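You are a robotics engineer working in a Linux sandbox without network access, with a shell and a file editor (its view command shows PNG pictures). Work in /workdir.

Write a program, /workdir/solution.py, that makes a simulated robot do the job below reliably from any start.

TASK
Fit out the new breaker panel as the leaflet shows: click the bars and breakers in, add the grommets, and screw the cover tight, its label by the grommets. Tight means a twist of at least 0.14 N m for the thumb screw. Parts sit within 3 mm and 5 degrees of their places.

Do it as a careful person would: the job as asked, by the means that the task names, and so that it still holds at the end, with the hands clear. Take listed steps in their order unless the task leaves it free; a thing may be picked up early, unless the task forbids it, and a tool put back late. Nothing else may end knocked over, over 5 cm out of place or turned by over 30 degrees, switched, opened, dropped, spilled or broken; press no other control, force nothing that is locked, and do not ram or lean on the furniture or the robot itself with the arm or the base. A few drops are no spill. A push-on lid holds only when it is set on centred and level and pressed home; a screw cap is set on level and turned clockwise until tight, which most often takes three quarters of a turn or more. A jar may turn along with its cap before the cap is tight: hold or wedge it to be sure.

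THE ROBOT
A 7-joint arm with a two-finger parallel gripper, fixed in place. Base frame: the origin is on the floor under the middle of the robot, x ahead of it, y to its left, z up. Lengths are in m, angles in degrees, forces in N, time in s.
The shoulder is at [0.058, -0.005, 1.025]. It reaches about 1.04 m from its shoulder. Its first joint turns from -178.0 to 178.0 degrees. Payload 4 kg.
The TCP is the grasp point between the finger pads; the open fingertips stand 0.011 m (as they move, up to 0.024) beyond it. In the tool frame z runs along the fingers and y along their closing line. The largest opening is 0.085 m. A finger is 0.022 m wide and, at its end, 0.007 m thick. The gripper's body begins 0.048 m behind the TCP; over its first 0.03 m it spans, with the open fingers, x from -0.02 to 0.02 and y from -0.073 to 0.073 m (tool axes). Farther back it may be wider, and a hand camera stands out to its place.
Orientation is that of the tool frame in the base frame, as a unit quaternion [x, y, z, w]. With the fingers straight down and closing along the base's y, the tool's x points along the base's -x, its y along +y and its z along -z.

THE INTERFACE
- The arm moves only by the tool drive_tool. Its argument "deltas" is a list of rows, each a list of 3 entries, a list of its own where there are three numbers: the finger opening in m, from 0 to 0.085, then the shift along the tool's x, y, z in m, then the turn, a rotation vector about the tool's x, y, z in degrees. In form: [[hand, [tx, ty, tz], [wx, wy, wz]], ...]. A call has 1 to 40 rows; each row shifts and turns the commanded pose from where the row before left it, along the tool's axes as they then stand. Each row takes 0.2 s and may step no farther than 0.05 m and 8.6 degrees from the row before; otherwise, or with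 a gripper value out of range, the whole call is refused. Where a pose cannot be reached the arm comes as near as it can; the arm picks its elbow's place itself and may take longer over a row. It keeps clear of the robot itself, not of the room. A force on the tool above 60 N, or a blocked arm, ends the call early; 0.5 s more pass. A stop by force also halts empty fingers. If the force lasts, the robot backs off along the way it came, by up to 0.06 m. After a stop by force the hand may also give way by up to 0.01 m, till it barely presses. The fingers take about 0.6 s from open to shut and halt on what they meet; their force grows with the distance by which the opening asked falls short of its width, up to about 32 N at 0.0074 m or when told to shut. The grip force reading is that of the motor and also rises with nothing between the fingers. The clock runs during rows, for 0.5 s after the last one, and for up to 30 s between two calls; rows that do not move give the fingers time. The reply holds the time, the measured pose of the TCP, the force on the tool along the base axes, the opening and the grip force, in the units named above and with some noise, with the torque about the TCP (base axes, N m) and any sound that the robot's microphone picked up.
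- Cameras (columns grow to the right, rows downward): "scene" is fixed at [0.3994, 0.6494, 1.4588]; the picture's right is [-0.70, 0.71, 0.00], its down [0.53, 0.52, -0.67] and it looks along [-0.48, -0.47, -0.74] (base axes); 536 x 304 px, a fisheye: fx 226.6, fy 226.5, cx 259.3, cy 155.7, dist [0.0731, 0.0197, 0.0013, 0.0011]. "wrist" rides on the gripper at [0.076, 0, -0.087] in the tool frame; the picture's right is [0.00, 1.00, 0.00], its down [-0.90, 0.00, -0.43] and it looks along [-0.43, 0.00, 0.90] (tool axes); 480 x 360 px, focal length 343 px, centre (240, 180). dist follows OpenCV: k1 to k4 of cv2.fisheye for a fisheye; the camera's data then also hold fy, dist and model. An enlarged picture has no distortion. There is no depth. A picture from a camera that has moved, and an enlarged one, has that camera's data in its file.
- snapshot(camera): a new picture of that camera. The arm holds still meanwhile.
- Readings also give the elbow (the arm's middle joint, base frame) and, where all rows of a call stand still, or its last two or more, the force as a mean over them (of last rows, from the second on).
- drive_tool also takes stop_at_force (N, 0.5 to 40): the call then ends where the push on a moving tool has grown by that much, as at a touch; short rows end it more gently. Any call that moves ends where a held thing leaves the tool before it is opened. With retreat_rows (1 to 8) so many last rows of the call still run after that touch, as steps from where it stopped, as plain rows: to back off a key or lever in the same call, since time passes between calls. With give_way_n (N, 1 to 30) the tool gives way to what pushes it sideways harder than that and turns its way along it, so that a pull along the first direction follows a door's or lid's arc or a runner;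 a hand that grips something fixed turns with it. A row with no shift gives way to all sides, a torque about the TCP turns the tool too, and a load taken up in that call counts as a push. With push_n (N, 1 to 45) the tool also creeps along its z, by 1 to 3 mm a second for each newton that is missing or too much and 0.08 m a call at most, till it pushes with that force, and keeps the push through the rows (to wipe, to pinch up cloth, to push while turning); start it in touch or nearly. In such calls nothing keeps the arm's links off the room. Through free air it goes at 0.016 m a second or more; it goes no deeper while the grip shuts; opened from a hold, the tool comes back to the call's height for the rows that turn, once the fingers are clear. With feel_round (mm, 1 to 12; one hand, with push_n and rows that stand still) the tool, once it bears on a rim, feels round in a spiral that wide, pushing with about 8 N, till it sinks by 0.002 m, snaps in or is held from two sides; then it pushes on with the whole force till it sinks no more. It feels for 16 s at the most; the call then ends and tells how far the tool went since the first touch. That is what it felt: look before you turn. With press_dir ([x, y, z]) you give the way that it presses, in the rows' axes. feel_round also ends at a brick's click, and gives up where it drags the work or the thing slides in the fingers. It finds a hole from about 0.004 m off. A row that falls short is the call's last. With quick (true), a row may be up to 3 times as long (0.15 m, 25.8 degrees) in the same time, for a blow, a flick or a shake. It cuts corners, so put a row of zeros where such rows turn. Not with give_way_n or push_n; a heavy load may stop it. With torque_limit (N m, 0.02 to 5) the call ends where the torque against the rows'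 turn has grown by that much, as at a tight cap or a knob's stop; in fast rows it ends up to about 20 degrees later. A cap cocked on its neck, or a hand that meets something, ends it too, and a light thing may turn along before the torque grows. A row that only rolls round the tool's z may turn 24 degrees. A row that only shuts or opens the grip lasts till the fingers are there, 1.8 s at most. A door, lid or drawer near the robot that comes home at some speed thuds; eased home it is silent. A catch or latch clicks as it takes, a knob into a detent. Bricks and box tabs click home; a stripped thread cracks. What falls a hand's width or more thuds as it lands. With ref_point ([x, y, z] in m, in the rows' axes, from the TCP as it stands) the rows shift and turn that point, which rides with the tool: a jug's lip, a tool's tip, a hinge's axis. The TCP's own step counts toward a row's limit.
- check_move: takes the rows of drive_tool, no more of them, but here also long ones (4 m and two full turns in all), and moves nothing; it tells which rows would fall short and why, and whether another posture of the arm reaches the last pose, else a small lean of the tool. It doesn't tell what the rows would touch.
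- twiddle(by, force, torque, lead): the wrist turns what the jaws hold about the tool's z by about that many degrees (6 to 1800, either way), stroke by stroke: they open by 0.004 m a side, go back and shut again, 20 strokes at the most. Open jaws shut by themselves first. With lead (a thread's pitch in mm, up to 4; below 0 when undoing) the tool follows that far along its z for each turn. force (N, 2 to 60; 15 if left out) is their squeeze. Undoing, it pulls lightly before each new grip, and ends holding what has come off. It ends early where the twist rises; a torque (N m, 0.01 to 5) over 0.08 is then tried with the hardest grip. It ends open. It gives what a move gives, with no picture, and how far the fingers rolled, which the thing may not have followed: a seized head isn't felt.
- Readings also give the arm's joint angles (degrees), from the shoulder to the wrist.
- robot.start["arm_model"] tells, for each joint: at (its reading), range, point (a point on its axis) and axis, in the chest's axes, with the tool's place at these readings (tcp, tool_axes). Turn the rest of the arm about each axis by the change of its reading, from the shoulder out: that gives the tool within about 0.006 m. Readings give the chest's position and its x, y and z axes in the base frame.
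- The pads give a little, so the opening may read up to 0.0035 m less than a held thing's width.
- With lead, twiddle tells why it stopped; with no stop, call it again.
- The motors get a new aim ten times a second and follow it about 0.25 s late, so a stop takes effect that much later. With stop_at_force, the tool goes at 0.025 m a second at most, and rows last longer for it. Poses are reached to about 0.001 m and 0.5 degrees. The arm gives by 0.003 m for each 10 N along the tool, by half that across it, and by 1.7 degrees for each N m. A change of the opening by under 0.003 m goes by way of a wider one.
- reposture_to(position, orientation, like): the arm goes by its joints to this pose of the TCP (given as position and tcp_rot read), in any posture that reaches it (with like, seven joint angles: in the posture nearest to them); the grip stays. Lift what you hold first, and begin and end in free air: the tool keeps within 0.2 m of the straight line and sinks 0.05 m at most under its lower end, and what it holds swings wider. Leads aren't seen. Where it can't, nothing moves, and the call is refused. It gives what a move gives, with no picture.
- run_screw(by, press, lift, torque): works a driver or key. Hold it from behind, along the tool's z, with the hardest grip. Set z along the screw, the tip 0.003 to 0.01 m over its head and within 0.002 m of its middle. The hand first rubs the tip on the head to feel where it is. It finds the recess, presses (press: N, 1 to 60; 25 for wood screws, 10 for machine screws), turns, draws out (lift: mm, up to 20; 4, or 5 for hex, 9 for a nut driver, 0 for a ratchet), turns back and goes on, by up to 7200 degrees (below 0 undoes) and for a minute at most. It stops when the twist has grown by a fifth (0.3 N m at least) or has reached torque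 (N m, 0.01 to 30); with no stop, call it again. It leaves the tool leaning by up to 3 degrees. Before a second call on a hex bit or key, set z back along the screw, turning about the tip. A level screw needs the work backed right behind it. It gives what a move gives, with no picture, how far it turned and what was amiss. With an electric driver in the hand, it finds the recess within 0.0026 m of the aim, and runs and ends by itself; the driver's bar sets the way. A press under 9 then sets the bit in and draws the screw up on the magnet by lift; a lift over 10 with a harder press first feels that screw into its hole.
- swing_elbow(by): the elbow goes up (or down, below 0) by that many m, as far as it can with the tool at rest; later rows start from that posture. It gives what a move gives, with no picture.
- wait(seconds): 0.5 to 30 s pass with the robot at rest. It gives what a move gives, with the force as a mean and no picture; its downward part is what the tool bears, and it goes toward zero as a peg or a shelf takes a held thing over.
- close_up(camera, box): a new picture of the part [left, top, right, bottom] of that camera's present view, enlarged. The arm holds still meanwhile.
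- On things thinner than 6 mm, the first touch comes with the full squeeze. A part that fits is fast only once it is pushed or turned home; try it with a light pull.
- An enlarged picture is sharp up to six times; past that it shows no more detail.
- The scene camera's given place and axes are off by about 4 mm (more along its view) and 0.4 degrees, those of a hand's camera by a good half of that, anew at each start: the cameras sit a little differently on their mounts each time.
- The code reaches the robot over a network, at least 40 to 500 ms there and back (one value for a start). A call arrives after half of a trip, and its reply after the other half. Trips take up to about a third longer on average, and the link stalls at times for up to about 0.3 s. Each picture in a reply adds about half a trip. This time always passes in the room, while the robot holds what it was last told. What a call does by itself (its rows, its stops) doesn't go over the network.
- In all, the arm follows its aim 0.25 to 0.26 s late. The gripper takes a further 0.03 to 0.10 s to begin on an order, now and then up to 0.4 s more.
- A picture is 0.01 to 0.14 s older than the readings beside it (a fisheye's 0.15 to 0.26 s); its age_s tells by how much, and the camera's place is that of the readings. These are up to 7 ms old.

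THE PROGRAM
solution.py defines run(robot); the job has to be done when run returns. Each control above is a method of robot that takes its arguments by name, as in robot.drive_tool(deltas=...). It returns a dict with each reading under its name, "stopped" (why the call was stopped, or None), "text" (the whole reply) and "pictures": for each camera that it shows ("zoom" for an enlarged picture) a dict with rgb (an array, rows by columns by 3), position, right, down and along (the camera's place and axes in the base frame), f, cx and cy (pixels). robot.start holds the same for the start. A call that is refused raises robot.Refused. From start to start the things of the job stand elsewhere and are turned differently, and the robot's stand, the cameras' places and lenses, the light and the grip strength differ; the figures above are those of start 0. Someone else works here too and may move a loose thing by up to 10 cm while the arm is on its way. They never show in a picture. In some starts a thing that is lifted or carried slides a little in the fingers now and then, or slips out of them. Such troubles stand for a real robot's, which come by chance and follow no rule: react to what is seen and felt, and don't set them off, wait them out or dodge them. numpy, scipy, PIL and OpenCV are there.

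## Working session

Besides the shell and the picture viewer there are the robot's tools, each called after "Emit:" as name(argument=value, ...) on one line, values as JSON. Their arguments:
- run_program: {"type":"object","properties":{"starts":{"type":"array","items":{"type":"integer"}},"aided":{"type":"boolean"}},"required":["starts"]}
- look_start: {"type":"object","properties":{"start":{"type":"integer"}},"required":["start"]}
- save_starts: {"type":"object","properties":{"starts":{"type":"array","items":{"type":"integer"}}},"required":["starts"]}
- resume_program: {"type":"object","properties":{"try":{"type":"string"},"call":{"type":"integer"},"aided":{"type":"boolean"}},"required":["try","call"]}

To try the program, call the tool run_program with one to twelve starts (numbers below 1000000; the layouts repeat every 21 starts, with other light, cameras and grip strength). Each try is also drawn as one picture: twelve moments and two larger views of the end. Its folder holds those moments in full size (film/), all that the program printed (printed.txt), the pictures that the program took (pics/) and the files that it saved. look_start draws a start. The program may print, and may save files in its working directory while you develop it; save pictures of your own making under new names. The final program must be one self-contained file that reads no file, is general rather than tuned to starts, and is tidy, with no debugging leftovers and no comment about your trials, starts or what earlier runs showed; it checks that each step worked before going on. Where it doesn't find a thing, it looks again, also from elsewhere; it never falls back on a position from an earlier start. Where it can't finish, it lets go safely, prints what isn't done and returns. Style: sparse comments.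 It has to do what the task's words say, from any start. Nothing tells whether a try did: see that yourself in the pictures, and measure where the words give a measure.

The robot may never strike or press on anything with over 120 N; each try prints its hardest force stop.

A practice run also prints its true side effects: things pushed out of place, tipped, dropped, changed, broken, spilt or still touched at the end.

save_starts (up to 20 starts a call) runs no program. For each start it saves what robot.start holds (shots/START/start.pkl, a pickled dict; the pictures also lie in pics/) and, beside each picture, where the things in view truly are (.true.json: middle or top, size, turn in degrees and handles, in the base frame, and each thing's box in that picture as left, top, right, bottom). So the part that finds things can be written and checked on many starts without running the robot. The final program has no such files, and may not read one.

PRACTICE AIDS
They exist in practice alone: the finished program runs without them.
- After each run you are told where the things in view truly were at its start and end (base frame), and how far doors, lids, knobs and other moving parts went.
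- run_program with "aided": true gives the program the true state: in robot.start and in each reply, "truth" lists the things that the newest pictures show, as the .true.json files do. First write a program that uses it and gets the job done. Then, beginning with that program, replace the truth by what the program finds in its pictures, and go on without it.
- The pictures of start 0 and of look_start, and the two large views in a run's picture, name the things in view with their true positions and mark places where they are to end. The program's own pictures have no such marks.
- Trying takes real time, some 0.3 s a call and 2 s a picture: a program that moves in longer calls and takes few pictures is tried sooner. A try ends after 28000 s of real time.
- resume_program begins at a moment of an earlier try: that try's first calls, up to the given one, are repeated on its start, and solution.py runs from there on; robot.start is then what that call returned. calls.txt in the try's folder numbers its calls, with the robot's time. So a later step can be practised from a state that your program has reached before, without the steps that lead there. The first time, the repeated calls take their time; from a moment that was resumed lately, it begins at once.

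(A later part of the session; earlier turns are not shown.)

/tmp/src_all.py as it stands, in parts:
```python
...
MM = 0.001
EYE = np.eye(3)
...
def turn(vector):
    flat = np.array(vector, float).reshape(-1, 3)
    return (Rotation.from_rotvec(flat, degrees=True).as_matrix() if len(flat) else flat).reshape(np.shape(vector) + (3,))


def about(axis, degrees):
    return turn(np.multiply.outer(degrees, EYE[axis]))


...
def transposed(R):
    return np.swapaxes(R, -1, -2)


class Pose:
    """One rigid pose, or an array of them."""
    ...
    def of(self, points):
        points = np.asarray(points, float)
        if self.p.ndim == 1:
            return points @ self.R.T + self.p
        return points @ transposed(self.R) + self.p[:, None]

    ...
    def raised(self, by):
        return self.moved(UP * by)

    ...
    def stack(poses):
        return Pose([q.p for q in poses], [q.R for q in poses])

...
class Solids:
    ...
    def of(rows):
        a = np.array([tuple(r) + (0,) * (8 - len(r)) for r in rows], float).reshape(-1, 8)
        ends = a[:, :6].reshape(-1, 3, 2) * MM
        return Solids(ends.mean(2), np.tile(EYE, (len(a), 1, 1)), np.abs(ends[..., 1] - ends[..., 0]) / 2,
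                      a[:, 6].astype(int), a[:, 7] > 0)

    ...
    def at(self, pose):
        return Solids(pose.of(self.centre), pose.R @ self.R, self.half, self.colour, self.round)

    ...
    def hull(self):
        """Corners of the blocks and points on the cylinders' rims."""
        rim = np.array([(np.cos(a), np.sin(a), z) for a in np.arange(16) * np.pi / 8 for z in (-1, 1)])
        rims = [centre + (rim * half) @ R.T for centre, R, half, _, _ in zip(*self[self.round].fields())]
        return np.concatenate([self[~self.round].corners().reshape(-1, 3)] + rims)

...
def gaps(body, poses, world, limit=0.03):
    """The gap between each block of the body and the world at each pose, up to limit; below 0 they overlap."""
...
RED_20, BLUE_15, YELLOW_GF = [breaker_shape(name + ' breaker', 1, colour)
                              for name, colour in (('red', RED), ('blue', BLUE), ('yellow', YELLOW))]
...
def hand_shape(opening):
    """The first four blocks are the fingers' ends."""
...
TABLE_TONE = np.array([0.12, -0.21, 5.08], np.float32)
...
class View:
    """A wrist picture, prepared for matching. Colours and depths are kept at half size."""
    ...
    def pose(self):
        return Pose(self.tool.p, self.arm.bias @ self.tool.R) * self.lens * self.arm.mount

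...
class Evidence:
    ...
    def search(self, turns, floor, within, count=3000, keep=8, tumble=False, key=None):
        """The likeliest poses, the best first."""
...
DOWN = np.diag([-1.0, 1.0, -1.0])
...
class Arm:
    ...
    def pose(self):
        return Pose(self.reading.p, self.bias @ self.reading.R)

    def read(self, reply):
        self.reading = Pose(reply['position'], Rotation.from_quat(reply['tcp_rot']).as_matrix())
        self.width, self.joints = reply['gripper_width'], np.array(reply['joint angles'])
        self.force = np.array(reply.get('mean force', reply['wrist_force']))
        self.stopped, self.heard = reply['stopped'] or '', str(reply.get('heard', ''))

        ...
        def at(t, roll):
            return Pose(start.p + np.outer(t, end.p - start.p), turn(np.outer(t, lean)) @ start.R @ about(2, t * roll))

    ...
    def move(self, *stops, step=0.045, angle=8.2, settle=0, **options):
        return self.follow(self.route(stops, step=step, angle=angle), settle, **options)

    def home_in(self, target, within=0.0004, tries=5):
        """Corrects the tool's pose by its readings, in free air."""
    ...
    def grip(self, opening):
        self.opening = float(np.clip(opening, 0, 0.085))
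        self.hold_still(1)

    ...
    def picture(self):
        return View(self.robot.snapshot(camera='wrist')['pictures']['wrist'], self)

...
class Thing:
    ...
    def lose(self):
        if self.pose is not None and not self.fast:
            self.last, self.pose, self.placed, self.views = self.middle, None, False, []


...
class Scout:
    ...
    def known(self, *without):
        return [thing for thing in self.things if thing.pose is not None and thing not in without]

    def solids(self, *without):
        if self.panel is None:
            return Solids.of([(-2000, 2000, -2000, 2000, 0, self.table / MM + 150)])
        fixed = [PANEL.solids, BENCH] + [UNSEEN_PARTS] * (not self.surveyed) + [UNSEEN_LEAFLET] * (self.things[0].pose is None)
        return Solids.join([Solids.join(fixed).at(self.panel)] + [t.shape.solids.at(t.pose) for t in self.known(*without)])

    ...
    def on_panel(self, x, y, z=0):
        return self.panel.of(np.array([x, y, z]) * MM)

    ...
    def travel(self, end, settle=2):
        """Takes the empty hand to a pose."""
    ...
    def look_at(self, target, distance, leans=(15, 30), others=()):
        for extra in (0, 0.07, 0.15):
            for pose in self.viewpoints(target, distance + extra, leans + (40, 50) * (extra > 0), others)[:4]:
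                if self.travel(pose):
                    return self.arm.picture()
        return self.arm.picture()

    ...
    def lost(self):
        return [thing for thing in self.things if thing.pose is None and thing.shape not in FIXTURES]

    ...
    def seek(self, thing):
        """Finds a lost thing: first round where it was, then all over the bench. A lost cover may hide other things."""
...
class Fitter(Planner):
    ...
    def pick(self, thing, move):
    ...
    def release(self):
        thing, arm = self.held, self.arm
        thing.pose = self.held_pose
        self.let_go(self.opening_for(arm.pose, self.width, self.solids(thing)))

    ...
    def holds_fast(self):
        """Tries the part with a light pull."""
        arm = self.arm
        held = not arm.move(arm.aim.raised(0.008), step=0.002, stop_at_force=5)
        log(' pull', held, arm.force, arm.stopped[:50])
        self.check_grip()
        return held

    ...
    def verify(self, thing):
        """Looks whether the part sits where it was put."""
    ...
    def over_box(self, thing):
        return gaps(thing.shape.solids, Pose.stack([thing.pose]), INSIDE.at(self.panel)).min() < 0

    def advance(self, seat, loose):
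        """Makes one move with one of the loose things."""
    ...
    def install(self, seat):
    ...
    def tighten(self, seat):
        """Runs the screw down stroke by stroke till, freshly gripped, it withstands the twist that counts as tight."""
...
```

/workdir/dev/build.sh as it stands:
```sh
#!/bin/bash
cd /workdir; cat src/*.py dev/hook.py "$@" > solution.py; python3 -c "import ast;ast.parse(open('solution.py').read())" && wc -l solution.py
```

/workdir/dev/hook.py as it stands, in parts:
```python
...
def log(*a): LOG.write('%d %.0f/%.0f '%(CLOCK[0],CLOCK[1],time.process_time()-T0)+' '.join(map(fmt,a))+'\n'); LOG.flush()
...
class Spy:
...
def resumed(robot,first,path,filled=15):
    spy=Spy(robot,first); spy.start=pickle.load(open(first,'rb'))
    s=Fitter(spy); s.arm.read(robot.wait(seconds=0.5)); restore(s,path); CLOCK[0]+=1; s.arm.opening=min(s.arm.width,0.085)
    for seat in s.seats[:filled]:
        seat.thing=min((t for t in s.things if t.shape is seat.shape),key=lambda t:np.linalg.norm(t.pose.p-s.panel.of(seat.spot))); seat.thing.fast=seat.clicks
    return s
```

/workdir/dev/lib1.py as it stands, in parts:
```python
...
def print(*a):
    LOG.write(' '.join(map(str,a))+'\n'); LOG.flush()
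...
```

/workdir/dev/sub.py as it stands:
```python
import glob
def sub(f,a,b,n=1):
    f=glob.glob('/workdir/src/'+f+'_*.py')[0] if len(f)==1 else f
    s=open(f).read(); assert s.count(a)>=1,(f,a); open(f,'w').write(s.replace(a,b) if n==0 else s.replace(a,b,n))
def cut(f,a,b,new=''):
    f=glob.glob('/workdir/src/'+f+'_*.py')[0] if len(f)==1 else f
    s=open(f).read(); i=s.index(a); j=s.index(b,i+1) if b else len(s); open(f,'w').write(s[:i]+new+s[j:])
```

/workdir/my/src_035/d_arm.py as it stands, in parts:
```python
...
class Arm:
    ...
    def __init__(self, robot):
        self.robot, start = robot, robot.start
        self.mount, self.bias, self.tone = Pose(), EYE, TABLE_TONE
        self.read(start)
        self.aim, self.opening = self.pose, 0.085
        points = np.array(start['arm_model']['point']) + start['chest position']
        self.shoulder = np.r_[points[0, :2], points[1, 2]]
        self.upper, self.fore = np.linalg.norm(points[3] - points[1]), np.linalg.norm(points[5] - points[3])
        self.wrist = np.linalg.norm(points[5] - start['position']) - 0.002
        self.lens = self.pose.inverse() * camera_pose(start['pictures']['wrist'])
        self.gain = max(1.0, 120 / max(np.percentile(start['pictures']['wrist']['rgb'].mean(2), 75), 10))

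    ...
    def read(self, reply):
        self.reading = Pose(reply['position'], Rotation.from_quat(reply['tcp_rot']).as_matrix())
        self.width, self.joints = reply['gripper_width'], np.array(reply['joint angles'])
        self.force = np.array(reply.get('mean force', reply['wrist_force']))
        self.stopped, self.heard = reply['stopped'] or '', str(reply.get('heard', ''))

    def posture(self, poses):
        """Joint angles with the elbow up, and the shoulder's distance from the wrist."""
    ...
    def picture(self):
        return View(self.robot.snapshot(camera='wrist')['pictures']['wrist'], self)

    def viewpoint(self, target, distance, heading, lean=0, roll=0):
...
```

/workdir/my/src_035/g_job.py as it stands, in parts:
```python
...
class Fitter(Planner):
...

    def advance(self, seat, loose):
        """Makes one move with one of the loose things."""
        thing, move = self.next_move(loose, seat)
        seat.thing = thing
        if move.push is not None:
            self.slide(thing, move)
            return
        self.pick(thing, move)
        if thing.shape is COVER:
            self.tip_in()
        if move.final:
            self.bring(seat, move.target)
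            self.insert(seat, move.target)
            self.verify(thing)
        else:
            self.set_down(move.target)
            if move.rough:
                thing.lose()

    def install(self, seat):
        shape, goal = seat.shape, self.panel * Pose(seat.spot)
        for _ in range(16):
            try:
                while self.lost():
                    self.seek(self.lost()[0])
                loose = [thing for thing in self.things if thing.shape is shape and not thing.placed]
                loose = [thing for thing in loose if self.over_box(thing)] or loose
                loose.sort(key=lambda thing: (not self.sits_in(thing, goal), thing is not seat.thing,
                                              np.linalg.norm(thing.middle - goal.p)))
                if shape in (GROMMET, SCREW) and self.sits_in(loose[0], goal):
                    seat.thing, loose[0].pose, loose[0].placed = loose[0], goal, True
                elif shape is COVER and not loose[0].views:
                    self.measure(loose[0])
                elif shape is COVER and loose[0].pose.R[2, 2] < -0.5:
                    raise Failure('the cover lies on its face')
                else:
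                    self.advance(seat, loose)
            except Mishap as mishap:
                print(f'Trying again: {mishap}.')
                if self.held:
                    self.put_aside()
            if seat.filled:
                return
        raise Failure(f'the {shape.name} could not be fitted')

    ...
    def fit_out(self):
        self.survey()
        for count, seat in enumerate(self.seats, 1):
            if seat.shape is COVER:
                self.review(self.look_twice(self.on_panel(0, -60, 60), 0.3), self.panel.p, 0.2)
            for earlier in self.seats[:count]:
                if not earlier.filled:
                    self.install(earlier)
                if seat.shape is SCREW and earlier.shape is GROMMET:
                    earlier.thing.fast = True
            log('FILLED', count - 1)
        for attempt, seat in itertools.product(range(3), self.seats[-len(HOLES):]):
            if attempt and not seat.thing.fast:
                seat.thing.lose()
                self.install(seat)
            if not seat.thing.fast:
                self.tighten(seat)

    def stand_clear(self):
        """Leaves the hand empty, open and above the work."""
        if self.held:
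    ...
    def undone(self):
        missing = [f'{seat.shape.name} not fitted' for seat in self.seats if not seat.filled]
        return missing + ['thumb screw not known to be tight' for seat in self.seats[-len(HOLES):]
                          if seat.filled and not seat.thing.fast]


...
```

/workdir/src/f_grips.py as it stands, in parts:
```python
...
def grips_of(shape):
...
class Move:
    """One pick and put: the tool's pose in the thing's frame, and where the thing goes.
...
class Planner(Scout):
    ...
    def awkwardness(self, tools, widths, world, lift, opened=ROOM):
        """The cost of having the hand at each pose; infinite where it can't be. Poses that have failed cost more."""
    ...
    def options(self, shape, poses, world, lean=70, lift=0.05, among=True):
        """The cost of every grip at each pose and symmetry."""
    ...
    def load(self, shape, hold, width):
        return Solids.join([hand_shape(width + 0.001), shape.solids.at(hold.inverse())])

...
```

```bash
cd /workdir && r=$(ls -d runs/*_start248 | tail -1); echo $r; grep -v "^    hunt\|review\|fixture" $r/log.txt | cut -c1-230
```

```text
runs/038_start248
432 853/5 
436 862/8 
441 874/15 
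445 887/23 
449 901/30 
453 912/38 
457 926/46 
457 926/56 slide blue breaker 5 0.044 0.004 [3.8 3.9 4.1 4.2 inf] 1.54 from [108.6 -46.8 45.8] [0.0 30.0 0.0] [0.065 -0.005 -0.998] to [122.1 -19.4 30.4] 1.88e-14
459 948/56  inspect blue breaker 0.724 0.549 0.318 [0.198 -0.849 -0.000] 0.00324
459 948/56  twins 0.733 0.733
463 956/56  slid 41.3 [3.4 27.2 4.9] [-0.9 -4.6 4.3] 
471 968/60 
475 977/63 
475 977/65 move blue breaker [-75.0 -175.0 -0.4] cost 8.9 w 0.076 hold [15.6 0.0 39.8] [-0.500 0.000 -0.866] lean 15.4 30
477 986/65  inspect blue breaker 0.826 0.599 0.431 [0.405 0.548 -0.000] 0.954
477 986/66  twins 0.825 0.825
481 993/66  grip 75.9 [0.423 -0.153 0.273] [-0.480 -0.870 0.760]
482 999/66  carry True [-0.2 0.1 -1.4] [0.132 0.146 0.147 0.147 0.128 0.0794 0.0517] 
484 1000/66  in hand blue breaker 0.314 0.83 [-0.7 0.7 -3.1] [0.003 -0.095 -0.001]
487 1004/66  lower [0.254 0.985 -0.020] [0.300 -0.200 0.500]  stopped in row 3: the force on the tool changed by
490 1008/66 move blue breaker final cost 1.37 w 0.044 hold [1.2 0.0 73.6] [0.259 0.000 -0.966] lean 15 15
492 1010/66  inspect blue breaker 0.925 0.534 0.637 [-0.1 -1.4 -0.0] -0.304
492 1010/66  twins 0.295 0.295
498 1019/66  grip 43.9 [-0.027 -0.053 -0.409] [0.150 0.070 -0.130]
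499 1024/66  carry True [0.2 0.2 -1.2] [0.0968 0.157 0.178 0.181 0.181 0.181 0.106] 
501 1025/66  in hand blue breaker 0.819 0.81 [-0.3 -0.0 -2.6] [-0.0 1.2 -0.0]
506 1032/67  lower [0.004 0.941 -0.196] [-0.8 0.2 8.8] snap 
510 1037/67  verify 0.867 0.344 0.473 [0.8 0.4 -1.4] [-0.3 -1.1 0.3]
510 1037/67 FILLED
```

```bash
cd /workdir && tail -3 runs/038_start248/calls.txt && cat > dev/x12.py <<'E'
def run(robot):
    d=pickle.load(open('/workdir/my/s248.pkl','rb'))
    s=resumed(robot,'/workdir/shots/248/start.pkl','/workdir/my/s248.pkl',11); arm=s.arm
    try:
        t=next(t for t in s.things if t.shape is BLUE_15 and not t.placed); t.pose=s.panel*Pose(s.seats[11].spot)
        def show():
            s.look_at(s.on_panel(40,0,60),0.25)
            for o in arm.robot.last['truth']:
                if 'breaker' in o['name']: log({k:v for k,v in o.items() if k not in ('box','size')})
        show()
        th=s.seats[10].thing; g=grips_of(th.shape); c=s.options(th.shape,Pose.stack([th.pose]),s.solids(th),20)[0]
        i,k=np.unravel_index(c.argmin(),c.shape); log('cost',c.min(),g.width[k])
        s.pick(th,Move(g.poses[k],g.width[k],None)); log('HOLDS',s.holds_fast()); s.release()
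        show()
    except Exception: log(traceback.format_exc())
E
dev/build.sh dev/x12.py
```

```text
510 1037.3 s snapshot
511 1040.6 s drive_tool
512 1041.7 s drive_tool
2312 solution.py
```

Emit:
resume_program(try="038_start248", call=512, aided=true)

```text
start 248: the program ran to its end; ended at 1046 s after 3 calls; force stops 0; side effects: none; picture: runs/039_start248/film.png
truly, at the start (base frame, m): cable grommet middle [0.604, 0.101, 0.752], turned -43.0 degrees; cable grommet middle [0.672, 0.057, 0.752], turned -37.0 degrees; cable grommet middle [0.805, 0.039, 0.752], turned -155.0 degrees; panel cover middle [0.88, -0.06, 0.77], turned 45.0 degrees; neutral bar middle [0.418, 0.175, 0.748], turned 171.0 degrees; ground bar middle [0.529, 0.18, 0.748], turned 125.0 degrees; main breaker middle [0.351, 0.274, 0.775], turned -13.0 degrees; double breaker middle [0.288, 0.367, 0.775], turned -158.0 degrees; breaker middle [0.606, 0.439, 0.775], turned 134.0 degrees; breaker middle [0.505, 0.336, 0.775], turned -44.0 degrees; breaker middle [0.361, 0.458, 0.775], turned -93.0 degrees; breaker middle [0.402, 0.389, 0.775], turned -53.0 degrees; breaker middle [0.426, 0.593, 0.775], turned -14.0 degrees; breaker middle [0.623, 0.525, 0.775], turned -58.0 degrees; breaker middle [0.619, 0.383, 0.775], turned -50.0 degrees; breaker middle [0.496, 0.415, 0.775], turned 144.0 degrees
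truly, at the end (base frame, m): cable grommet middle [0.604, 0.101, 0.752], turned -43.0 degrees; cable grommet middle [0.672, 0.057, 0.752], turned -37.0 degrees; cable grommet middle [0.805, 0.039, 0.752], turned -155.0 degrees; panel cover middle [0.88, -0.06, 0.77], turned 45.0 degrees; neutral bar middle [0.746, 0.251, 0.78], turned -45.0 degrees; ground bar middle [0.654, 0.159, 0.78], turned 135.0 degrees; main breaker middle [0.633, 0.272, 0.789], turned -45.0 degrees; double breaker middle [0.66, 0.246, 0.789], turned -45.0 degrees; breaker middle [0.68, 0.225, 0.789], turned -45.0 degrees; breaker middle [0.693, 0.212, 0.789], turned -45.0 degrees; breaker middle [0.761, 0.145, 0.79], turned -45.0 degrees; breaker middle [0.72, 0.185, 0.789], turned -45.0 degrees; breaker middle [0.734, 0.172, 0.789], turned -45.0 degrees; breaker middle [0.774, 0.131, 0.789], turned -45.0 degrees; breaker middle [0.707, 0.199, 0.789], turned -44.0 degrees; breaker middle [0.747, 0.158, 0.789], turned -45.0 degrees
```

```bash
cd /workdir && r=$(ls -d runs/*_start248 | tail -1); echo $r; grep -v "^    hunt\|review\|fixture" $r/log.txt | cut -c1-200
```

```text
runs/039_start248
429 1046/0 {'name': 'main breaker', 'centre': [0.633, 0.272, 0.789], 'yaw': -45.0, 'tilt': 0, 'foot_top_z': [0.754, 0.824]}
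429 1046/0 {'name': 'double breaker', 'centre': [0.66, 0.246, 0.789], 'yaw': -45.0, 'tilt': 0, 'foot_top_z': [0.754, 0.824]}
429 1046/0 {'name': 'breaker', 'centre': [0.68, 0.225, 0.789], 'yaw': -45.0, 'tilt': 0, 'foot_top_z': [0.754, 0.824]}
429 1046/0 {'name': 'breaker', 'centre': [0.693, 0.212, 0.789], 'yaw': -45.0, 'tilt': 0, 'foot_top_z': [0.754, 0.824]}
429 1046/0 {'name': 'breaker', 'centre': [0.761, 0.145, 0.79], 'yaw': -45.0, 'tilt': 0, 'foot_top_z': [0.755, 0.825]}
429 1046/0 {'name': 'breaker', 'centre': [0.72, 0.185, 0.789], 'yaw': -45.0, 'tilt': 0, 'foot_top_z': [0.754, 0.824]}
429 1046/0 {'name': 'breaker', 'centre': [0.734, 0.172, 0.789], 'yaw': -45.0, 'tilt': 0, 'foot_top_z': [0.754, 0.824]}
429 1046/0 {'name': 'breaker', 'centre': [0.774, 0.131, 0.789], 'yaw': -45.0, 'tilt': 0, 'foot_top_z': [0.754, 0.824]}
429 1046/0 {'name': 'breaker', 'centre': [0.707, 0.199, 0.789], 'yaw': -44.0, 'tilt': 0, 'foot_top_z': [0.754, 0.824]}
429 1046/0 {'name': 'breaker', 'centre': [0.747, 0.158, 0.789], 'yaw': -45.0, 'tilt': 0, 'foot_top_z': [0.754, 0.824]}
429 1046/1 cost inf 0.044
429 1046/1 Traceback (most recent call last):
  File "solution.py", line 2310, in run
    s.pick(th,Move(g.poses[k],g.width[k],None)); log('HOLDS',s.holds_fast()); s.release()
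    ~~~~~~^^^^^^^^^^^^^^^^^^^^^^^^^^^^^^^^^^^^^
  File "solution.py", line 1883, in pick
    arm, opening = self.arm, self.approach(thing, move)
                             ~~~~~~~~~~~~~^^^^^^^^^^^^^
  File "solution.py", line 1880, in approach
    raise Mishap(f'the {thing.shape.name} was not reached')
<run_path>.Mishap: the yellow breaker was not reached
```

```bash
cd /workdir && cat > dev/x12.py <<'E'
_get=Spy.__getattr__
def get(s,name):
    f=_get(s,name)
    def call(**k):
        r=f(**k)
        if r.get('heard'): log('   HEARD',r['heard'])
        if name=='snapshot':
            log('   TRUE',[(o['centre'],o['tilt']) for o in r['truth'] if 'breaker' in o['name'] and o['centre'][0]>0.74].__repr__())
        return r
    return call
Spy.__getattr__=get
def run(robot):
    s=resumed(robot,'/workdir/shots/248/start.pkl','/workdir/my/s248.pkl',11); arm=s.arm
    try:
        t=next(t for t in s.things if t.shape is BLUE_15 and not t.placed); seat=s.seats[11]
        for _ in range(4):
            while s.lost(): s.seek(s.lost()[0])
            if not s.over_box(t): break
            s.advance(seat,[t])
        th=s.seats[10].thing; g=grips_of(th.shape); c=s.options(th.shape,Pose.stack([th.pose]),s.solids(th),40)[0]
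        i,k=np.unravel_index(c.argmin(),c.shape); log('cost',c.min(),g.width[k])
        s.pick(th,Move(g.poses[k],g.width[k],None)); log('HOLDS',s.holds_fast()); arm.picture()
    except Exception: log(traceback.format_exc())
E
dev/build.sh dev/x12.py
```

```text
2320 solution.py
```

Emit:
resume_program(try="035_start248", call=426, aided=true)

```text
start 248: the program ran to its end; ended at 1080 s after 81 calls; force stops 0; side effects: sub breaker4 is still touched; picture: runs/040_start248/film.png
truly, at the start (base frame, m): cable grommet middle [0.604, 0.101, 0.752], turned -43.0 degrees; cable grommet middle [0.672, 0.057, 0.752], turned -37.0 degrees; cable grommet middle [0.805, 0.039, 0.752], turned -155.0 degrees; panel cover middle [0.88, -0.06, 0.77], turned 45.0 degrees; neutral bar middle [0.418, 0.175, 0.748], turned 171.0 degrees; ground bar middle [0.529, 0.18, 0.748], turned 125.0 degrees; main breaker middle [0.351, 0.274, 0.775], turned -13.0 degrees; double breaker middle [0.288, 0.367, 0.775], turned -158.0 degrees; breaker middle [0.606, 0.439, 0.775], turned 134.0 degrees; breaker middle [0.505, 0.336, 0.775], turned -44.0 degrees; breaker middle [0.361, 0.458, 0.775], turned -93.0 degrees; breaker middle [0.402, 0.389, 0.775], turned -53.0 degrees; breaker middle [0.426, 0.593, 0.775], turned -14.0 degrees; breaker middle [0.623, 0.525, 0.775], turned -58.0 degrees; breaker middle [0.619, 0.383, 0.775], turned -50.0 degrees; breaker middle [0.496, 0.415, 0.775], turned 144.0 degrees
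truly, at the end (base frame, m): cable grommet middle [0.604, 0.101, 0.752], turned -43.0 degrees; cable grommet middle [0.672, 0.057, 0.752], turned -37.0 degrees; panel cover middle [0.88, -0.06, 0.77], turned 45.0 degrees; neutral bar middle [0.746, 0.251, 0.78], turned -45.0 degrees; ground bar middle [0.654, 0.159, 0.78], turned 135.0 degrees; main breaker middle [0.633, 0.272, 0.789], turned -45.0 degrees; double breaker middle [0.66, 0.246, 0.789], turned -45.0 degrees; breaker middle [0.68, 0.225, 0.789], turned -45.0 degrees; breaker middle [0.693, 0.212, 0.789], turned -45.0 degrees; breaker middle [0.76, 0.144, 0.799], turned -45.0 degrees; breaker middle [0.72, 0.185, 0.789], turned -45.0 degrees; breaker middle [0.734, 0.172, 0.789], turned -45.0 degrees; breaker middle [0.523, 0.135, 0.775], turned -60.0 degrees; breaker middle [0.707, 0.199, 0.789], turned -44.0 degrees; breaker middle [0.747, 0.158, 0.789], turned -45.0 degrees; thumb screw middle [0.584, 0.067, 0.754], turned -66.0 degrees
```

```bash
cd /workdir && r=$(ls -d runs/*_start248 | tail -1); echo $r; grep -v "^    hunt\|review\|fixture" $r/log.txt | cut -c1-200; grep -h " pull " runs/0[12]*/log.txt | head -20
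```

```text
runs/040_start248
430 852/0    TRUE [([0.76, 0.145, 0.789], 0), ([0.751, 0.084, 0.771], 51), ([0.747, 0.158, 0.789], 0)]
432 855/0    TRUE [([0.76, 0.145, 0.789], 0), ([0.751, 0.084, 0.771], 51), ([0.747, 0.158, 0.789], 0)]
432 855/9 
434 866/9    TRUE [([0.76, 0.145, 0.789], 0), ([0.751, 0.084, 0.771], 51), ([0.747, 0.158, 0.789], 0)]
436 869/9    TRUE [([0.76, 0.145, 0.789], 0), ([0.751, 0.084, 0.771], 51), ([0.747, 0.158, 0.789], 0)]
436 869/16 
438 878/16    TRUE [([0.76, 0.145, 0.789], 0), ([0.751, 0.084, 0.771], 51), ([0.747, 0.158, 0.789], 0)]
440 882/16    TRUE [([0.76, 0.145, 0.789], 0), ([0.751, 0.084, 0.771], 51), ([0.747, 0.158, 0.789], 0)]
440 882/24 
442 892/24    TRUE [([0.76, 0.145, 0.789], 0), ([0.751, 0.084, 0.771], 51), ([0.747, 0.158, 0.789], 0)]
444 895/24    TRUE [([0.76, 0.145, 0.789], 0), ([0.751, 0.084, 0.771], 51), ([0.747, 0.158, 0.789], 0)]
444 895/33 
446 905/33    TRUE [([0.76, 0.145, 0.789], 0), ([0.751, 0.084, 0.771], 51), ([0.747, 0.158, 0.789], 0)]
448 908/33    TRUE [([0.76, 0.145, 0.789], 0), ([0.751, 0.084, 0.771], 51), ([0.747, 0.158, 0.789], 0)]
448 908/42 
450 919/42    TRUE [([0.76, 0.145, 0.789], 0), ([0.751, 0.084, 0.771], 51), ([0.747, 0.158, 0.789], 0)]
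452 922/42    TRUE [([0.76, 0.145, 0.789], 0), ([0.751, 0.084, 0.771], 51), ([0.747, 0.158, 0.789], 0)]
452 922/57 
454 940/57    TRUE [([0.76, 0.145, 0.789], 0), ([0.751, 0.084, 0.771], 51), ([0.747, 0.158, 0.789], 0)]
456 943/58    TRUE [([0.76, 0.145, 0.789], 0), ([0.751, 0.084, 0.771], 51), ([0.747, 0.158, 0.789], 0)]
456 943/76 
458 964/76    TRUE [([0.76, 0.145, 0.789], 0), ([0.751, 0.084, 0.771], 51), ([0.747, 0.158, 0.789], 0)]
460 968/76    TRUE [([0.76, 0.145, 0.789], 0), ([0.751, 0.084, 0.771], 51), ([0.747, 0.158, 0.789], 0)]
460 968/81 
462 974/81    TRUE [([0.76, 0.145, 0.789], 0), ([0.751, 0.084, 0.771], 51), ([0.747, 0.158, 0.789], 0)]
464 977/81    TRUE [([0.76, 0.145, 0.789], 0), ([0.751, 0.084, 0.771], 51), ([0.747, 0.158, 0.789], 0)]
464 977/84 
464 977/96 slide blue breaker 4 0.044 0.004 [3.5 3.6 4.0 4.1] 1.56 from [109.8 -47.5 47.7] [0.0 30.0 0.0] [0.099 -0.037 -0.994] to [122.2 -19.2 30.6] -6.73e-15
466 999/96    TRUE [([0.76, 0.145, 0.789], 0), ([0.751, 0.084, 0.771], 51), ([0.747, 0.158, 0.789], 0)]
466 999/96  inspect blue breaker 0.827 0.568 0.412 [-0.026 -0.509 -0.000] 0.385
471 1008/96    HEARD pop
471 1008/96  slid 37.7 [-0.5 30.5 4.2] [-0.4 0.1 3.9] 
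477 1016/96    TRUE [([0.763, 0.149, 0.794], 8), ([0.772, 0.105, 0.773], 46), ([0.747, 0.158, 0.789], 0)]
479 1020/96    TRUE [([0.763, 0.149, 0.794], 8), ([0.772, 0.105, 0.773], 46), ([0.747, 0.158, 0.789], 0)]
479 1020/103 
481 1028/103    TRUE [([0.763, 0.149, 0.794], 8), ([0.772, 0.105, 0.773], 46), ([0.747, 0.158, 0.789], 0)]
483 1031/103    TRUE [([0.763, 0.149, 0.794], 8), ([0.772, 0.105, 0.773], 46), ([0.747, 0.158, 0.789], 0)]
483 1031/108 
483 1031/110 move blue breaker [-75.0 -175.0 -0.4] cost 8.69 w 0.076 hold [6.9 0.0 40.2] [-0.707 0.000 -0.707] lean 1.45 45
485 1043/110    TRUE [([0.763, 0.149, 0.794], 8), ([0.772, 0.105, 0.773], 46), ([0.747, 0.158, 0.789], 0)]
485 1043/110  inspect blue breaker 0.886 0.556 0.528 [1.2 -0.2 -0.0] 0.763
485 1043/110  twins 0.771 0.771
490 1050/111  grip 76.1 [0.4 -0.2 1.1] [0.4 -0.4 2.4]
491 1056/111  carry True [0.1 0.1 -1.5] [0.127 0.142 0.149 0.149 0.128 0.0728 0.0526] 
493 1057/111    TRUE [([0.76, 0.145, 0.79], 0), ([0.747, 0.158, 0.789], 0)]
493 1057/111  in hand blue breaker 0.428 0.785 [-1.8 0.5 -1.2] [0.001 -0.699 -0.001]
496 1061/111  lower [0.661 -0.206 0.216] [-0.300 0.200 0.800]  stopped in row 3: the force on the tool changed by
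499 1065/112 cost 0.379 0.044
501 1072/112    TRUE [([0.76, 0.145, 0.79], 0), ([0.747, 0.158, 0.789], 0)]
501 1072/112  inspect yellow breaker 0.913 0.495 0.739 [-0.291 -0.021 -0.000] -0.252
505 1078/112  grip 44.2 [-0.316 -0.014 -0.227] [0.010 -0.130 0.130]
506 1080/112  pull False [-0.9 -0.1 -1.2] 
506 1080/112 HOLDS False
507 1080/112    TRUE [([0.76, 0.144, 0.799], 1), ([0.747, 0.158, 0.789], 0)]
141 264/78  pull False [-0.8 0.6 -1.3] 
153 277/78  pull False [0.4 -1.0 -1.9] 
160 286/79  pull False [-1.2 0.7 8.8] 
169 297/79  pull False [-1.2 -0.5 8.2] 
178 307/79  pull False [-6.0 -2.3 15.9] 
188 318/79  pull False [-0.8 0.3 7.7] 
198 330/79  pull False [-2.6 0.2 11.5] 
204 338/79  pull False [-0.7 0.4 10.4] 
213 348/79  pull False [2.4 2.3 -3.0] 
220 357/80  pull False [-0.8 0.6 -2.0] 
229 367/80  pull False [2.1 1.4 -3.2] 
239 379/80  pull False [0.900 0.800 -0.700] 
247 389/80  pull False [-0.8 -2.0 -1.5] 
257 400/80  pull False [-1.3 0.8 5.4] 
568 1314/421  pull False [-2.7 -0.6 5.9] 
659 1436/423  pull False [-5.1 0.5 15.9] 
63 137/58  pull False [-0.8 -0.4 -1.8] 
300 639/131  pull False [-0.1 0.9 -1.7] 
```

```bash
cd /workdir && grep -H "pop" runs/*/log.txt runs/*/printed.txt 2>/dev/null | cut -c1-200 | head -20; echo; grep -ho "snap[a-z, ]*\|thud[a-z, ]*\|click[a-z, ]*" runs/0[12]*/log.txt | sort | uniq -c; sed -n 12,62p src/e_scene.py; ls runs/035_start251 runs/028_start240; python3 - <<'E'
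import glob,re,numpy as np
rows=[]
for f in glob.glob('/workdir/runs/02[567]*/log.txt'):
    L=open(f).read().split('\n')
    for a,b in zip(L,L[1:]):
        m=re.search(r'FILLED (\d+)',b)
        if ' verify ' in a and m and int(m[1])<12:
            v=[float(x) for x in re.findall(r'-?\d+\.?\d*(?:e-?\d+)?',a.split('verify')[1])]; rows.append([int(m[1]),v[0],np.linalg.norm(v[3:5]),np.linalg.norm(v[3:6]),np.linalg.norm(v[6:8])])
R=np.array(rows)
for k in range(12): r=R[R[:,0]==k]; print(k,len(r),r[:,1].min().round(2),r[:,2:].max(0).round(1))
E
```

```text
runs/019_start105/log.txt:566 1310/421  felt [-6.0 0.8 -0.0] [-1.8 0.8 7.0] pop, pop, pop, pop
runs/019_start105/log.txt:757 1640/442  felt [-11.0 9.2 3.0] [-1.5 0.8 7.2] pop
runs/027_start229/log.txt:305 547/84  felt [0.7 1.1 -0.8] [0.9 0.5 6.2] pop, pop, pop, snap
runs/040_start248/log.txt:471 1008/96    HEARD pop

     26 snap
    488 snap 
    222 snap stopped in row 
     11 thud
      1 thud, thud, thud, thud
                  for x in xs)


class Failure(Exception):
    """The job cannot go on."""


class Mishap(Exception):
    """A step went wrong, and another try may mend it."""


class Blocked(Mishap):
    """There is no clear way."""


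class Thing:
    """pose is None while it is lost; last is where to look first."""

    def __init__(self, shape):
        self.shape, self.pose, self.last, self.views = shape, None, None, []
        self.placed = self.fast = False

    @property
    def middle(self):
        return self.pose.of(self.shape.middle)

    def lose(self):
        if self.pose is not None and not self.fast:
            self.last, self.pose, self.placed, self.views = self.middle, None, False, []


class Sighting:
    """A pose fitted to pictures, and how well they bear it out."""

    def __init__(self, evidence, pose, slack, reaches):
        shape = evidence.shape
        self.pose, fits = align(shape, pose, evidence.views, slack, reaches)
        poses = Pose.stack([self.pose])
        colour, area, edge, length = evidence.terms(poses)[:4, 0]
        self.fit, self.colour, self.edge = fits.mean(), colour / (area + 1e-9), edge / (length + 1e-9)
        self.lead = min([(colour - rival.terms(poses)[0, 0]) / (area + 1e-9) for rival in evidence.rivals], default=1)
        self.mistaken = self.lead < -0.02
        self.merit = np.sum(fits - 0.4) / len(shape.edges) + 0.5 * colour / shape.skin[:, 6].sum()
        if slack is FREE:
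            # The smaller a thing, the likelier it fits some tilted pose by chance.
            self.merit /= 1 + 0.003 / shape.radius
        self.share = len(fits) / len(shape.edges)
        coloured = self.colour > (-0.3 if shape in FIXTURES and self.edge > 0.6 else 0.05)
        self.likely = self.fit > 0.45 and self.colour > 0 and self.share > 0.1 and not self.mistaken
        self.sound = self.fit > 0.58 and self.edge > 0.28 and self.share > 0.2 and coloured and not self.mistaken

runs/028_start240:
calls.txt
film
film.png
pics
printed.txt
solution.py

runs/035_start251:
calls.txt
film
film.png
pics
printed.txt
solution.py
0 36 0.81 [0.8 1.7 0.7]
1 36 0.81 [0.9 1.5 0.7]
2 36 0.82 [0.8 1.6 1.6]
3 36 0.86 [0.7 1.2 0.9]
4 36 0.77 [0.9 1.6 1.2]
5 36 0.83 [0.7 1.1 1.2]
6 36 0.83 [0.9 1.5 1.3]
7 36 0.83 [0.7 1.5 1.3]
8 36 0.8 [0.9 1.4 1.1]
9 36 0.83 [1.4 1.5 1. ]
10 36 0.84 [0.8 1.5 1.3]
11 36 0.77 [0.9 1.4 1.5]
```

```bash
cd /workdir && grep -v "^    hunt\|review\|fixture\|stock" runs/027_start229/log.txt | awk '$1>=262 && $1<=335' | cut -c1-200; echo; grep -v "^    hunt\|review\|fixture\|stock" runs/019_start105/log.txt | awk '$1>=540 && $1<=580' | cut -c1-200; echo; grep -h " felt " runs/02[567]*/log.txt | grep -c snap;  grep -H " felt " runs/02[567]*/log.txt | grep snap | cut -c1-120
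```

```text
265 478/78  lower [0.457 0.776 -0.563] [1.4 1.0 6.4] snap 
269 483/78  verify 0.924 0.334 0.583 [0.5 -0.0 -1.0] [-0.164 -0.131 0.208]
269 483/78 FILLED 10
269 483/81 move blue breaker [-375.0 25.0 -0.4] cost 5.35 w 0.044 hold [5.0 0.0 73.3] [-0.259 0.000 -0.966] lean 15 15
271 491/81  inspect blue breaker 0.895 0.662 0.532 [0.595 0.167 -0.000] 0.745
277 499/81  grip 43.8 [-0.416 -0.789 0.187] [-0.460 0.040 -0.160]
278 502/81  carry True [0.2 0.2 -1.2] [0.0956 0.0989 0.0989 0.0984 0.0855] 
280 503/82  in hand blue breaker 0.824 0.83 [0.2 -0.6 -2.3] [-0.000 0.413 -0.002]
285 509/82  lower [-0.448 -0.056 0.428] [-0.300 -0.500 0.100]  stopped in row 3: the force on the tool changed by
288 514/82 move blue breaker final cost 2.6 w 0.044 hold [1.2 0.0 73.6] [0.259 0.000 -0.966] lean 15 15
290 516/82  inspect blue breaker 0.874 0.94 0.504 [0.603 0.487 -0.000] 0.0695
294 522/82  grip 44 [0.365 -0.624 0.067] [0.160 0.610 0.220]
294 522/83  carry None [0.160 0.610 0.220] None 
295 531/83  carry True [-0.1 0.1 -1.3] [0.089 0.156 0.175 0.177 0.178 0.178 0.175 0.107] 
297 532/84  in hand blue breaker 0.387 0.814 [0.4 0.0 -3.1] [0.001 0.176 -0.002]
304 541/84  lower [0.6 -0.5 5.2] [-0.600 -0.200 -0.400]  stopped in row 6: the force on the tool changed by
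305 547/84  felt [0.7 1.1 -0.8] [0.9 0.5 6.2] pop, pop, pop, snap
309 552/84  verify 0.86 0.657 0.616 [-0.472 0.047 -0.758] [-0.370 0.075 -0.035]
309 552/84 FILLED 11
309 552/85 move grommet final cost 0.501 w 0.013 hold [0.0 0.0 33.3] [0.000 0.000 -1.000] lean 0.000115 0.000115
311 561/85  inspect grommet 0.907 0.84 0.448 [0.197 -0.142 -0.000] 0.0198
316 568/85  grip 13 [-0.472 -0.135 0.088] [-0.140 -0.060 -0.200]
317 573/85  carry True [-0.150 -0.280 -0.120] [0.125 0.125 0.125 0.119 0.112] 
319 574/86  in hand grommet 0.639 0.754 [-0.567 -0.001 0.420] [-0.000 0.018 0.000]
326 584/86  lower [0.234 0.384 -0.496] [0.400 1.000 0.900]  stopped in row 10: the force on the tool changed b
330 588/86  verify 0.85 0.807 0.647 [-0.461 0.113 -0.457] [0.247 0.097 0.237]
330 588/86 FILLED 12
330 588/86 move grommet final cost 0.54 w 0.013 hold [0.0 0.0 30.8] [-0.000 -0.000 -1.000] lean 0.000115 0.000115
332 592/87  inspect grommet 0.841 0.751 0.429 [-0.011 -0.182 -0.000] -1.04

544 1246/420  grip 43.9 [-0.134 0.055 0.779] [-0.140 -0.230 -0.200]
545 1254/421  carry True [-2.5 0.7 7.3] [0.0966 0.112 0.161 0.165 0.182 0.184 0.184 0.183 0.107] 
547 1254/421  in hand yellow breaker 0.801 0.814 [-0.455 -0.005 0.078] [-0.000 -0.024 0.001]
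554 1264/421  lower [-0.9 2.9 17.5] [-1.3 0.7 2.3]  stopped in row 5: the force on the tool changed by
555 1282/421  felt [-1.4 3.1 15.4] [-2.0 1.3 7.0] 
558 1284/421  in hand yellow breaker 0.621 0.64 [0.527 0.031 0.320] [-0.000 0.140 0.000]
565 1293/421  lower [0.1 1.5 15.5] [-2.5 0.0 5.1]  stopped in row 5: the force on the tool changed by
566 1310/421  felt [-6.0 0.8 -0.0] [-1.8 0.8 7.0] pop, pop, pop, pop
567 1312/421  lower [-6.0 1.2 -0.0] [-6.9 0.0 17.3]  
568 1314/421  pull False [-2.7 -0.6 5.9] 
573 1321/421  lower [0.8 0.6 1.9] [-1.6 0.0 0.1]  stopped in row 6: the force on the tool changed by
574 1323/421  lower [1.4 1.7 1.7] [-7.1 -0.6 18.2]  

15
runs/025_start202/log.txt:187 450/122  felt [-1.8 -0.6 -0.4] [-1.6 -1.1 6.2] snap
runs/025_start205/log.txt:129 256/69  felt [-1.1 1.1 -0.7] [-2.1 0.8 5.4] snap
runs/025_start206/log.txt:75 175/75  felt [2.7 0.6 0.2] [-1.3 -0.9 5.5] snap
runs/025_start206/log.txt:354 679/133  felt [0.6 0.5 -1.4] [-0.7 -0.6 6.2] snap
runs/026_start212/log.txt:105 199/63  felt [-0.295 0.602 -0.264] [0.7 -0.1 5.2] snap
runs/026_start213/log.txt:85 183/64  felt [1.8 -0.0 4.7] [-1.4 -0.9 4.5] snap
runs/026_start217/log.txt:162 342/102  felt [0.5 0.2 -1.4] [-1.6 0.3 6.7] snap
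runs/026_start217/log.txt:242 472/109  felt [0.252 -0.805 -0.515] [-2.3 2.8 5.3] snap
runs/026_start220/log.txt:328 663/156  felt [-1.2 -1.4 -0.6] [-2.0 1.8 6.2] snap
runs/026_start221/log.txt:177 646/333  felt [-0.312 -0.433 0.513] [-1.4 -0.2 4.7] snap
runs/027_start229/log.txt:305 547/84  felt [0.7 1.1 -0.8] [0.9 0.5 6.2] pop, pop, pop, snap
runs/027_start230/log.txt:293 552/92  felt [-1.2 -0.3 -0.4] [-1.8 2.5 6.3] snap
runs/027_start231/log.txt:418 737/98  felt [0.423 0.921 -0.199] [-0.0 0.4 6.9] snap
runs/027_start233/log.txt:108 195/48  felt [-1.4 0.6 -0.5] [1.4 -0.2 5.4] snap
runs/027_start233/log.txt:299 501/79  felt [-1.2 0.2 -0.3] [0.4 -0.0 6.3] snap
```

```bash
cd /workdir && python3 - <<'E'
import glob,re,numpy as np
np.set_printoptions(suppress=True,linewidth=200,precision=2)
num=lambda s:[float(x) for x in re.findall(r'-?\d+\.?\d*(?:e-?\d+)?',s)]
allr=[]
for f in sorted(glob.glob('/workdir/runs/02[567]*/log.txt')):
    k=-1; rows=[]; bad=[]; hand=None
    for a in open(f):
        m=re.search(r'FILLED (\d+)',a)
        if m: k=int(m[1])
        if ' in hand ' in a: hand=a
        if 1<=k<11 and ' lower ' in a:
            v=num(a.split('lower')[1])
            if 'snap' in a: rows.append(v[:6])
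            last=v
        if 1<=k<11 and ' felt ' in a: bad.append((k+1,last[:3],num(a.split('felt')[1])[:3]))
    r=np.array(rows); allr.append(r)
    print(f.split('/')[-2],len(r),r.mean(0)[:3],r.std(0)[:3],bad)
r=np.concatenate(allr); print(r.mean(0),r.std(0))
E
```

```text
025_start200 10 [ 0.15  0.71 -0.35] [0.6  0.19 0.18] []
025_start201 10 [ 0.2   0.58 -0.76] [0.68 0.13 0.97] []
025_start202 9 [-0.5  -0.55 -0.32] [0.75 0.14 0.19] [(6, [0.6, 0.7, 5.8], [-1.8, -0.6, -0.4])]
025_start203 10 [ 0.03  0.57 -0.42] [0.46 0.25 0.16] []
025_start204 10 [-0.14  0.54 -0.69] [0.32 0.12 0.99] []
025_start205 9 [-0.49  0.47 -0.29] [0.35 0.18 0.11] [(4, [0.4, 0.4, 4.2], [-1.1, 1.1, -0.7])]
025_start206 9 [ 0.31  0.75 -0.63] [0.54 0.13 0.63] [(11, [-0.2, -0.1, 4.5], [0.6, 0.5, -1.4])]
025_start207 10 [ 0.28 -0.2  -0.32] [0.57 0.29 0.22] []
025_start208 10 [ 0.13  0.1  -0.29] [0.53 0.2  0.13] []
025_start209 10 [ 0.55  0.69 -0.35] [0.5  0.22 0.19] []
025_start210 10 [ 0.36  0.8  -0.35] [0.3  0.22 0.13] []
025_start211 10 [ 0.13  0.42 -0.41] [0.4  0.22 0.14] []
026_start212 9 [-0.17  0.47 -0.94] [0.44 0.19 1.18] [(3, [1.2, 1.0, 5.9], [-0.295, 0.602, -0.264])]
026_start213 10 [ 0.33  0.11 -0.31] [0.51 0.15 0.24] []
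026_start214 10 [-0.03 -0.17 -0.31] [0.76 0.08 0.16] []
026_start215 10 [ 0.14  0.76 -0.37] [0.46 0.14 0.14] []
026_start216 10 [-0.49  0.6  -0.37] [0.41 0.13 0.16] []
026_start217 8 [-0.39 -0.61 -0.34] [0.63 0.17 0.14] [(5, [0.3, 1.8, 6.1], [0.5, 0.2, -1.4]), (9, [1.3, -0.1, 4.0], [0.252, -0.805, -0.515])]
026_start218 10 [-0.28 -0.13 -1.49] [0.84 0.12 2.68] []
026_start219 10 [-0.18  0.73 -1.17] [0.62 0.2  2.62] []
026_start220 9 [ 0.12 -0.69 -0.57] [0.72 0.24 0.53] [(11, [0.0, -0.2, 4.7], [-1.2, -1.4, -0.6])]
026_start221 10 [-0.2  -0.21 -0.55] [0.52 0.13 0.54] []
026_start223 10 [-0.11  0.86 -0.62] [0.4  0.24 2.01] []
026_start224 10 [-0.18  0.08 -0.67] [0.55 0.24 0.66] []
027_start222 10 [-0.33  0.08 -0.43] [0.27 0.17 0.16] []
027_start225 10 [ 0.25  0.74 -0.39] [0.56 0.17 0.18] []
027_start226 10 [-0.03 -0.38 -0.43] [0.68 0.24 0.23] []
027_start227 10 [ 0.17  1.12 -0.29] [0.6  0.14 0.05] []
027_start228 10 [ 0.47 -0.42 -0.21] [0.77 0.13 0.35] []
027_start229 9 [ 0.13  0.97 -0.34] [0.34 0.13 0.15] [(11, [0.6, -0.5, 5.2], [0.7, 1.1, -0.8])]
027_start230 9 [-0.32 -0.22 -0.44] [0.62 0.33 0.39] [(8, [-0.4, 0.2, 3.9], [-1.2, -0.3, -0.4])]
027_start231 9 [-0.38  0.19 -1.25] [0.56 0.15 2.2 ] [(10, [0.4, -0.1, 5.8], [-0.9, -0.2, 4.9]), (10, [0.7, 0.9, 5.2], [0.3, -1.3, 4.5]), (11, [-0.1, 0.7, 6.8], [0.5, 0.1, 7.2]), (11, [2.0, 0.2, 6.0], [0.423, 0.921, -0.199])]
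027_start232 10 [ 0.24  0.48 -0.07] [0.57 0.21 1.06] []
027_start233 8 [-0.41  0.17 -0.4 ] [0.44 0.21 0.28] [(3, [-0.7, -0.2, 3.9], [-1.4, 0.6, -0.5]), (10, [1.4, 0.5, 5.6], [-1.2, 0.2, -0.3])]
027_start234 10 [-0.07  0.57 -0.35] [0.4  0.16 0.1 ] []
027_start235 10 [-0.48  0.47 -0.34] [0.57 0.18 0.15] []
[-0.03  0.3  -0.49 -2.   -0.1   7.14] [0.62 0.51 0.96 1.97 1.56 3.83]
```

```bash
cd /workdir/dev && python3 - <<'E'
from sub import *
sub('d', "        self.mount, self.bias, self.tone = Pose(), EYE, TABLE_TONE\n", "        self.mount, self.bias, self.tone, self.popped = Pose(), EYE, TABLE_TONE, False\n")
sub('d', "str(reply.get('heard', ''))\n", "str(reply.get('heard', ''))\n        self.popped |= 'pop' in self.heard\n")
sub('d', "        return View(self.robot.snapshot(camera='wrist')['pictures']['wrist'], self)\n",
"""        reply = self.robot.snapshot(camera='wrist')
        self.popped |= 'pop' in str(reply.get('heard', ''))
        return View(reply['pictures']['wrist'], self)
""")
sub('g', """    def advance(self, seat, loose):""", '''    def press(self, seat):
        """Presses on a part with the shut fingertips, clear of a breaker's toggle; gives the height that is left, if reached."""
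        arm, thing, hand = self.arm, seat.thing, hand_shape(0)
        spot = thing.pose.of(np.array((0, 11, 60) if seat.aside else (0, 0, 15)) * MM)
        angles = np.array(list(itertools.product((0, 15, -15), range(-45, 46, 15), range(0, 360, 90))))
        R = self.panel.R @ turn(angles * [1, 1, 0]) @ about(2, angles[:, 2]) @ DOWN
        tips = hand[:2].hull() @ transposed(R)
        lowest = tips[..., 2:] < tips[..., 2:].min(1, keepdims=True) + MM
        tools = Pose(spot - (tips * lowest).sum(1) / lowest.sum(1), R)
        costs = self.awkwardness(tools, np.zeros(len(R)), self.solids(thing), 0.03, 0)
        costs[gaps(hand, tools.raised(0.003), thing.shape.solids.at(thing.pose)).min(1) < 0.0025] = np.inf
        arm.opening = 0.0
        for i in np.argsort(costs)[:min(np.isfinite(costs).sum(), 5)]:
            if self.travel(tools[i].raised(0.015)):
                arm.home_in(tools[i].raised(0.015), 0.0006, 3)
                arm.move(arm.aim.raised(-0.025), step=0.004, stop_at_force=1.3 * seat.push, settle=1)
                left = arm.pose.p[2] - tools.p[i, 2]
                log(' pressed', thing.shape.name, angles[i], costs[i], (arm.pose.p - tools.p[i]) @ self.panel.R / MM, arm.force, arm.heard, arm.stopped[:30])
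                arm.move(tools[i].raised(0.045), step=0.015)
                arm.grip(0.06)
                return left
        return None

    def mend(self):
        """Once a catch is heard to let go, presses all clicked parts home again, as soon as nothing loose lies among them."""
        for _ in range(3):
            if not self.arm.popped or any(self.over_box(thing) for thing in self.known() if not thing.placed):
                return
            print('A catch let go: pressing the clicked parts home again.')
            self.arm.popped, seats = False, [seat for seat in self.seats if seat.clicks and seat.filled]
            for seat in seats:
                thing, left = seat.thing, self.press(seat)
                if left is not None:
                    thing.fast = False
                    with contextlib.suppress(Mishap):
                        self.verify(thing) if abs(left) < 0.003 else thing.lose()
                    thing.fast = thing.placed
            for seat in seats:
                if not seat.filled:
                    self.install(seat)

    def advance(self, seat, loose):''')
sub('g', """                    self.seek(self.lost()[0])
""", """                    self.seek(self.lost()[0])
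                self.mend()
""")
sub('g', """                self.tighten(seat)

""", """                self.tighten(seat)
        self.mend()

""")
sub('g', """        missing = [f'{seat.shape.name} not fitted' for seat in self.seats if not seat.filled]
""", """        missing = [f'{seat.shape.name} not fitted' for seat in self.seats if not seat.filled]
        missing += ['a part may be out of its catch'] * self.arm.popped
""")
E
cd /workdir; cat > dev/x12.py <<'E'
_get=Spy.__getattr__
def get(s,name):
    f=_get(s,name)
    def call(**k):
        r=f(**k)
        if r.get('heard'): log('   HEARD',name,r['heard'])
        return r
    return call
Spy.__getattr__=get
def run(robot):
    s=resumed(robot,'/workdir/shots/248/start.pkl','/workdir/my/s248.pkl',11); arm=s.arm
    try:
        t=next(t for t in s.things if t.shape is BLUE_15 and not t.placed); seat=s.seats[11]
        t.pose=s.panel*Pose(seat.spot); t.placed=t.fast=True; seat.thing=t
        arm.popped=True; s.mend(); s.look_at(s.on_panel(0,0,60),0.3)
        log('TRUE',[(o['centre'],o['tilt']) for o in arm.robot.last['truth'] if 'breaker' in o['name'] or 'bar' in o['name']].__repr__())
    except Exception: log(traceback.format_exc())
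E
dev/build.sh dev/x12.py
```

```text
2361 solution.py
```

Emit:
resume_program(try="038_start248", call=512, aided=true)

```text
start 248: the program ran to its end; ended at 1161 s after 80 calls; force stops 0; side effects: none; picture: runs/041_start248/film.png
truly, at the start (base frame, m): cable grommet middle [0.604, 0.101, 0.752], turned -43.0 degrees; cable grommet middle [0.672, 0.057, 0.752], turned -37.0 degrees; cable grommet middle [0.805, 0.039, 0.752], turned -155.0 degrees; panel cover middle [0.88, -0.06, 0.77], turned 45.0 degrees; neutral bar middle [0.418, 0.175, 0.748], turned 171.0 degrees; ground bar middle [0.529, 0.18, 0.748], turned 125.0 degrees; main breaker middle [0.351, 0.274, 0.775], turned -13.0 degrees; double breaker middle [0.288, 0.367, 0.775], turned -158.0 degrees; breaker middle [0.606, 0.439, 0.775], turned 134.0 degrees; breaker middle [0.505, 0.336, 0.775], turned -44.0 degrees; breaker middle [0.361, 0.458, 0.775], turned -93.0 degrees; breaker middle [0.402, 0.389, 0.775], turned -53.0 degrees; breaker middle [0.426, 0.593, 0.775], turned -14.0 degrees; breaker middle [0.623, 0.525, 0.775], turned -58.0 degrees; breaker middle [0.619, 0.383, 0.775], turned -50.0 degrees; breaker middle [0.496, 0.415, 0.775], turned 144.0 degrees
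truly, at the end (base frame, m): cable grommet middle [0.604, 0.101, 0.752], turned -43.0 degrees; cable grommet middle [0.672, 0.057, 0.752], turned -37.0 degrees; panel cover middle [0.88, -0.06, 0.77], turned 45.0 degrees; neutral bar middle [0.746, 0.251, 0.78], turned -45.0 degrees; ground bar middle [0.654, 0.159, 0.78], turned 135.0 degrees; main breaker middle [0.633, 0.272, 0.789], turned -45.0 degrees; double breaker middle [0.66, 0.246, 0.789], turned -45.0 degrees; breaker middle [0.68, 0.225, 0.789], turned -45.0 degrees; breaker middle [0.693, 0.212, 0.789], turned -45.0 degrees; breaker middle [0.76, 0.145, 0.789], turned -45.0 degrees; breaker middle [0.72, 0.185, 0.789], turned -45.0 degrees; breaker middle [0.734, 0.172, 0.789], turned -45.0 degrees; breaker middle [0.774, 0.131, 0.789], turned -45.0 degrees; breaker middle [0.707, 0.199, 0.789], turned -44.0 degrees; breaker middle [0.747, 0.158, 0.789], turned -45.0 degrees; thumb screw middle [0.584, 0.067, 0.754], turned -66.0 degrees
A catch let go: pressing the clicked parts home again.
```

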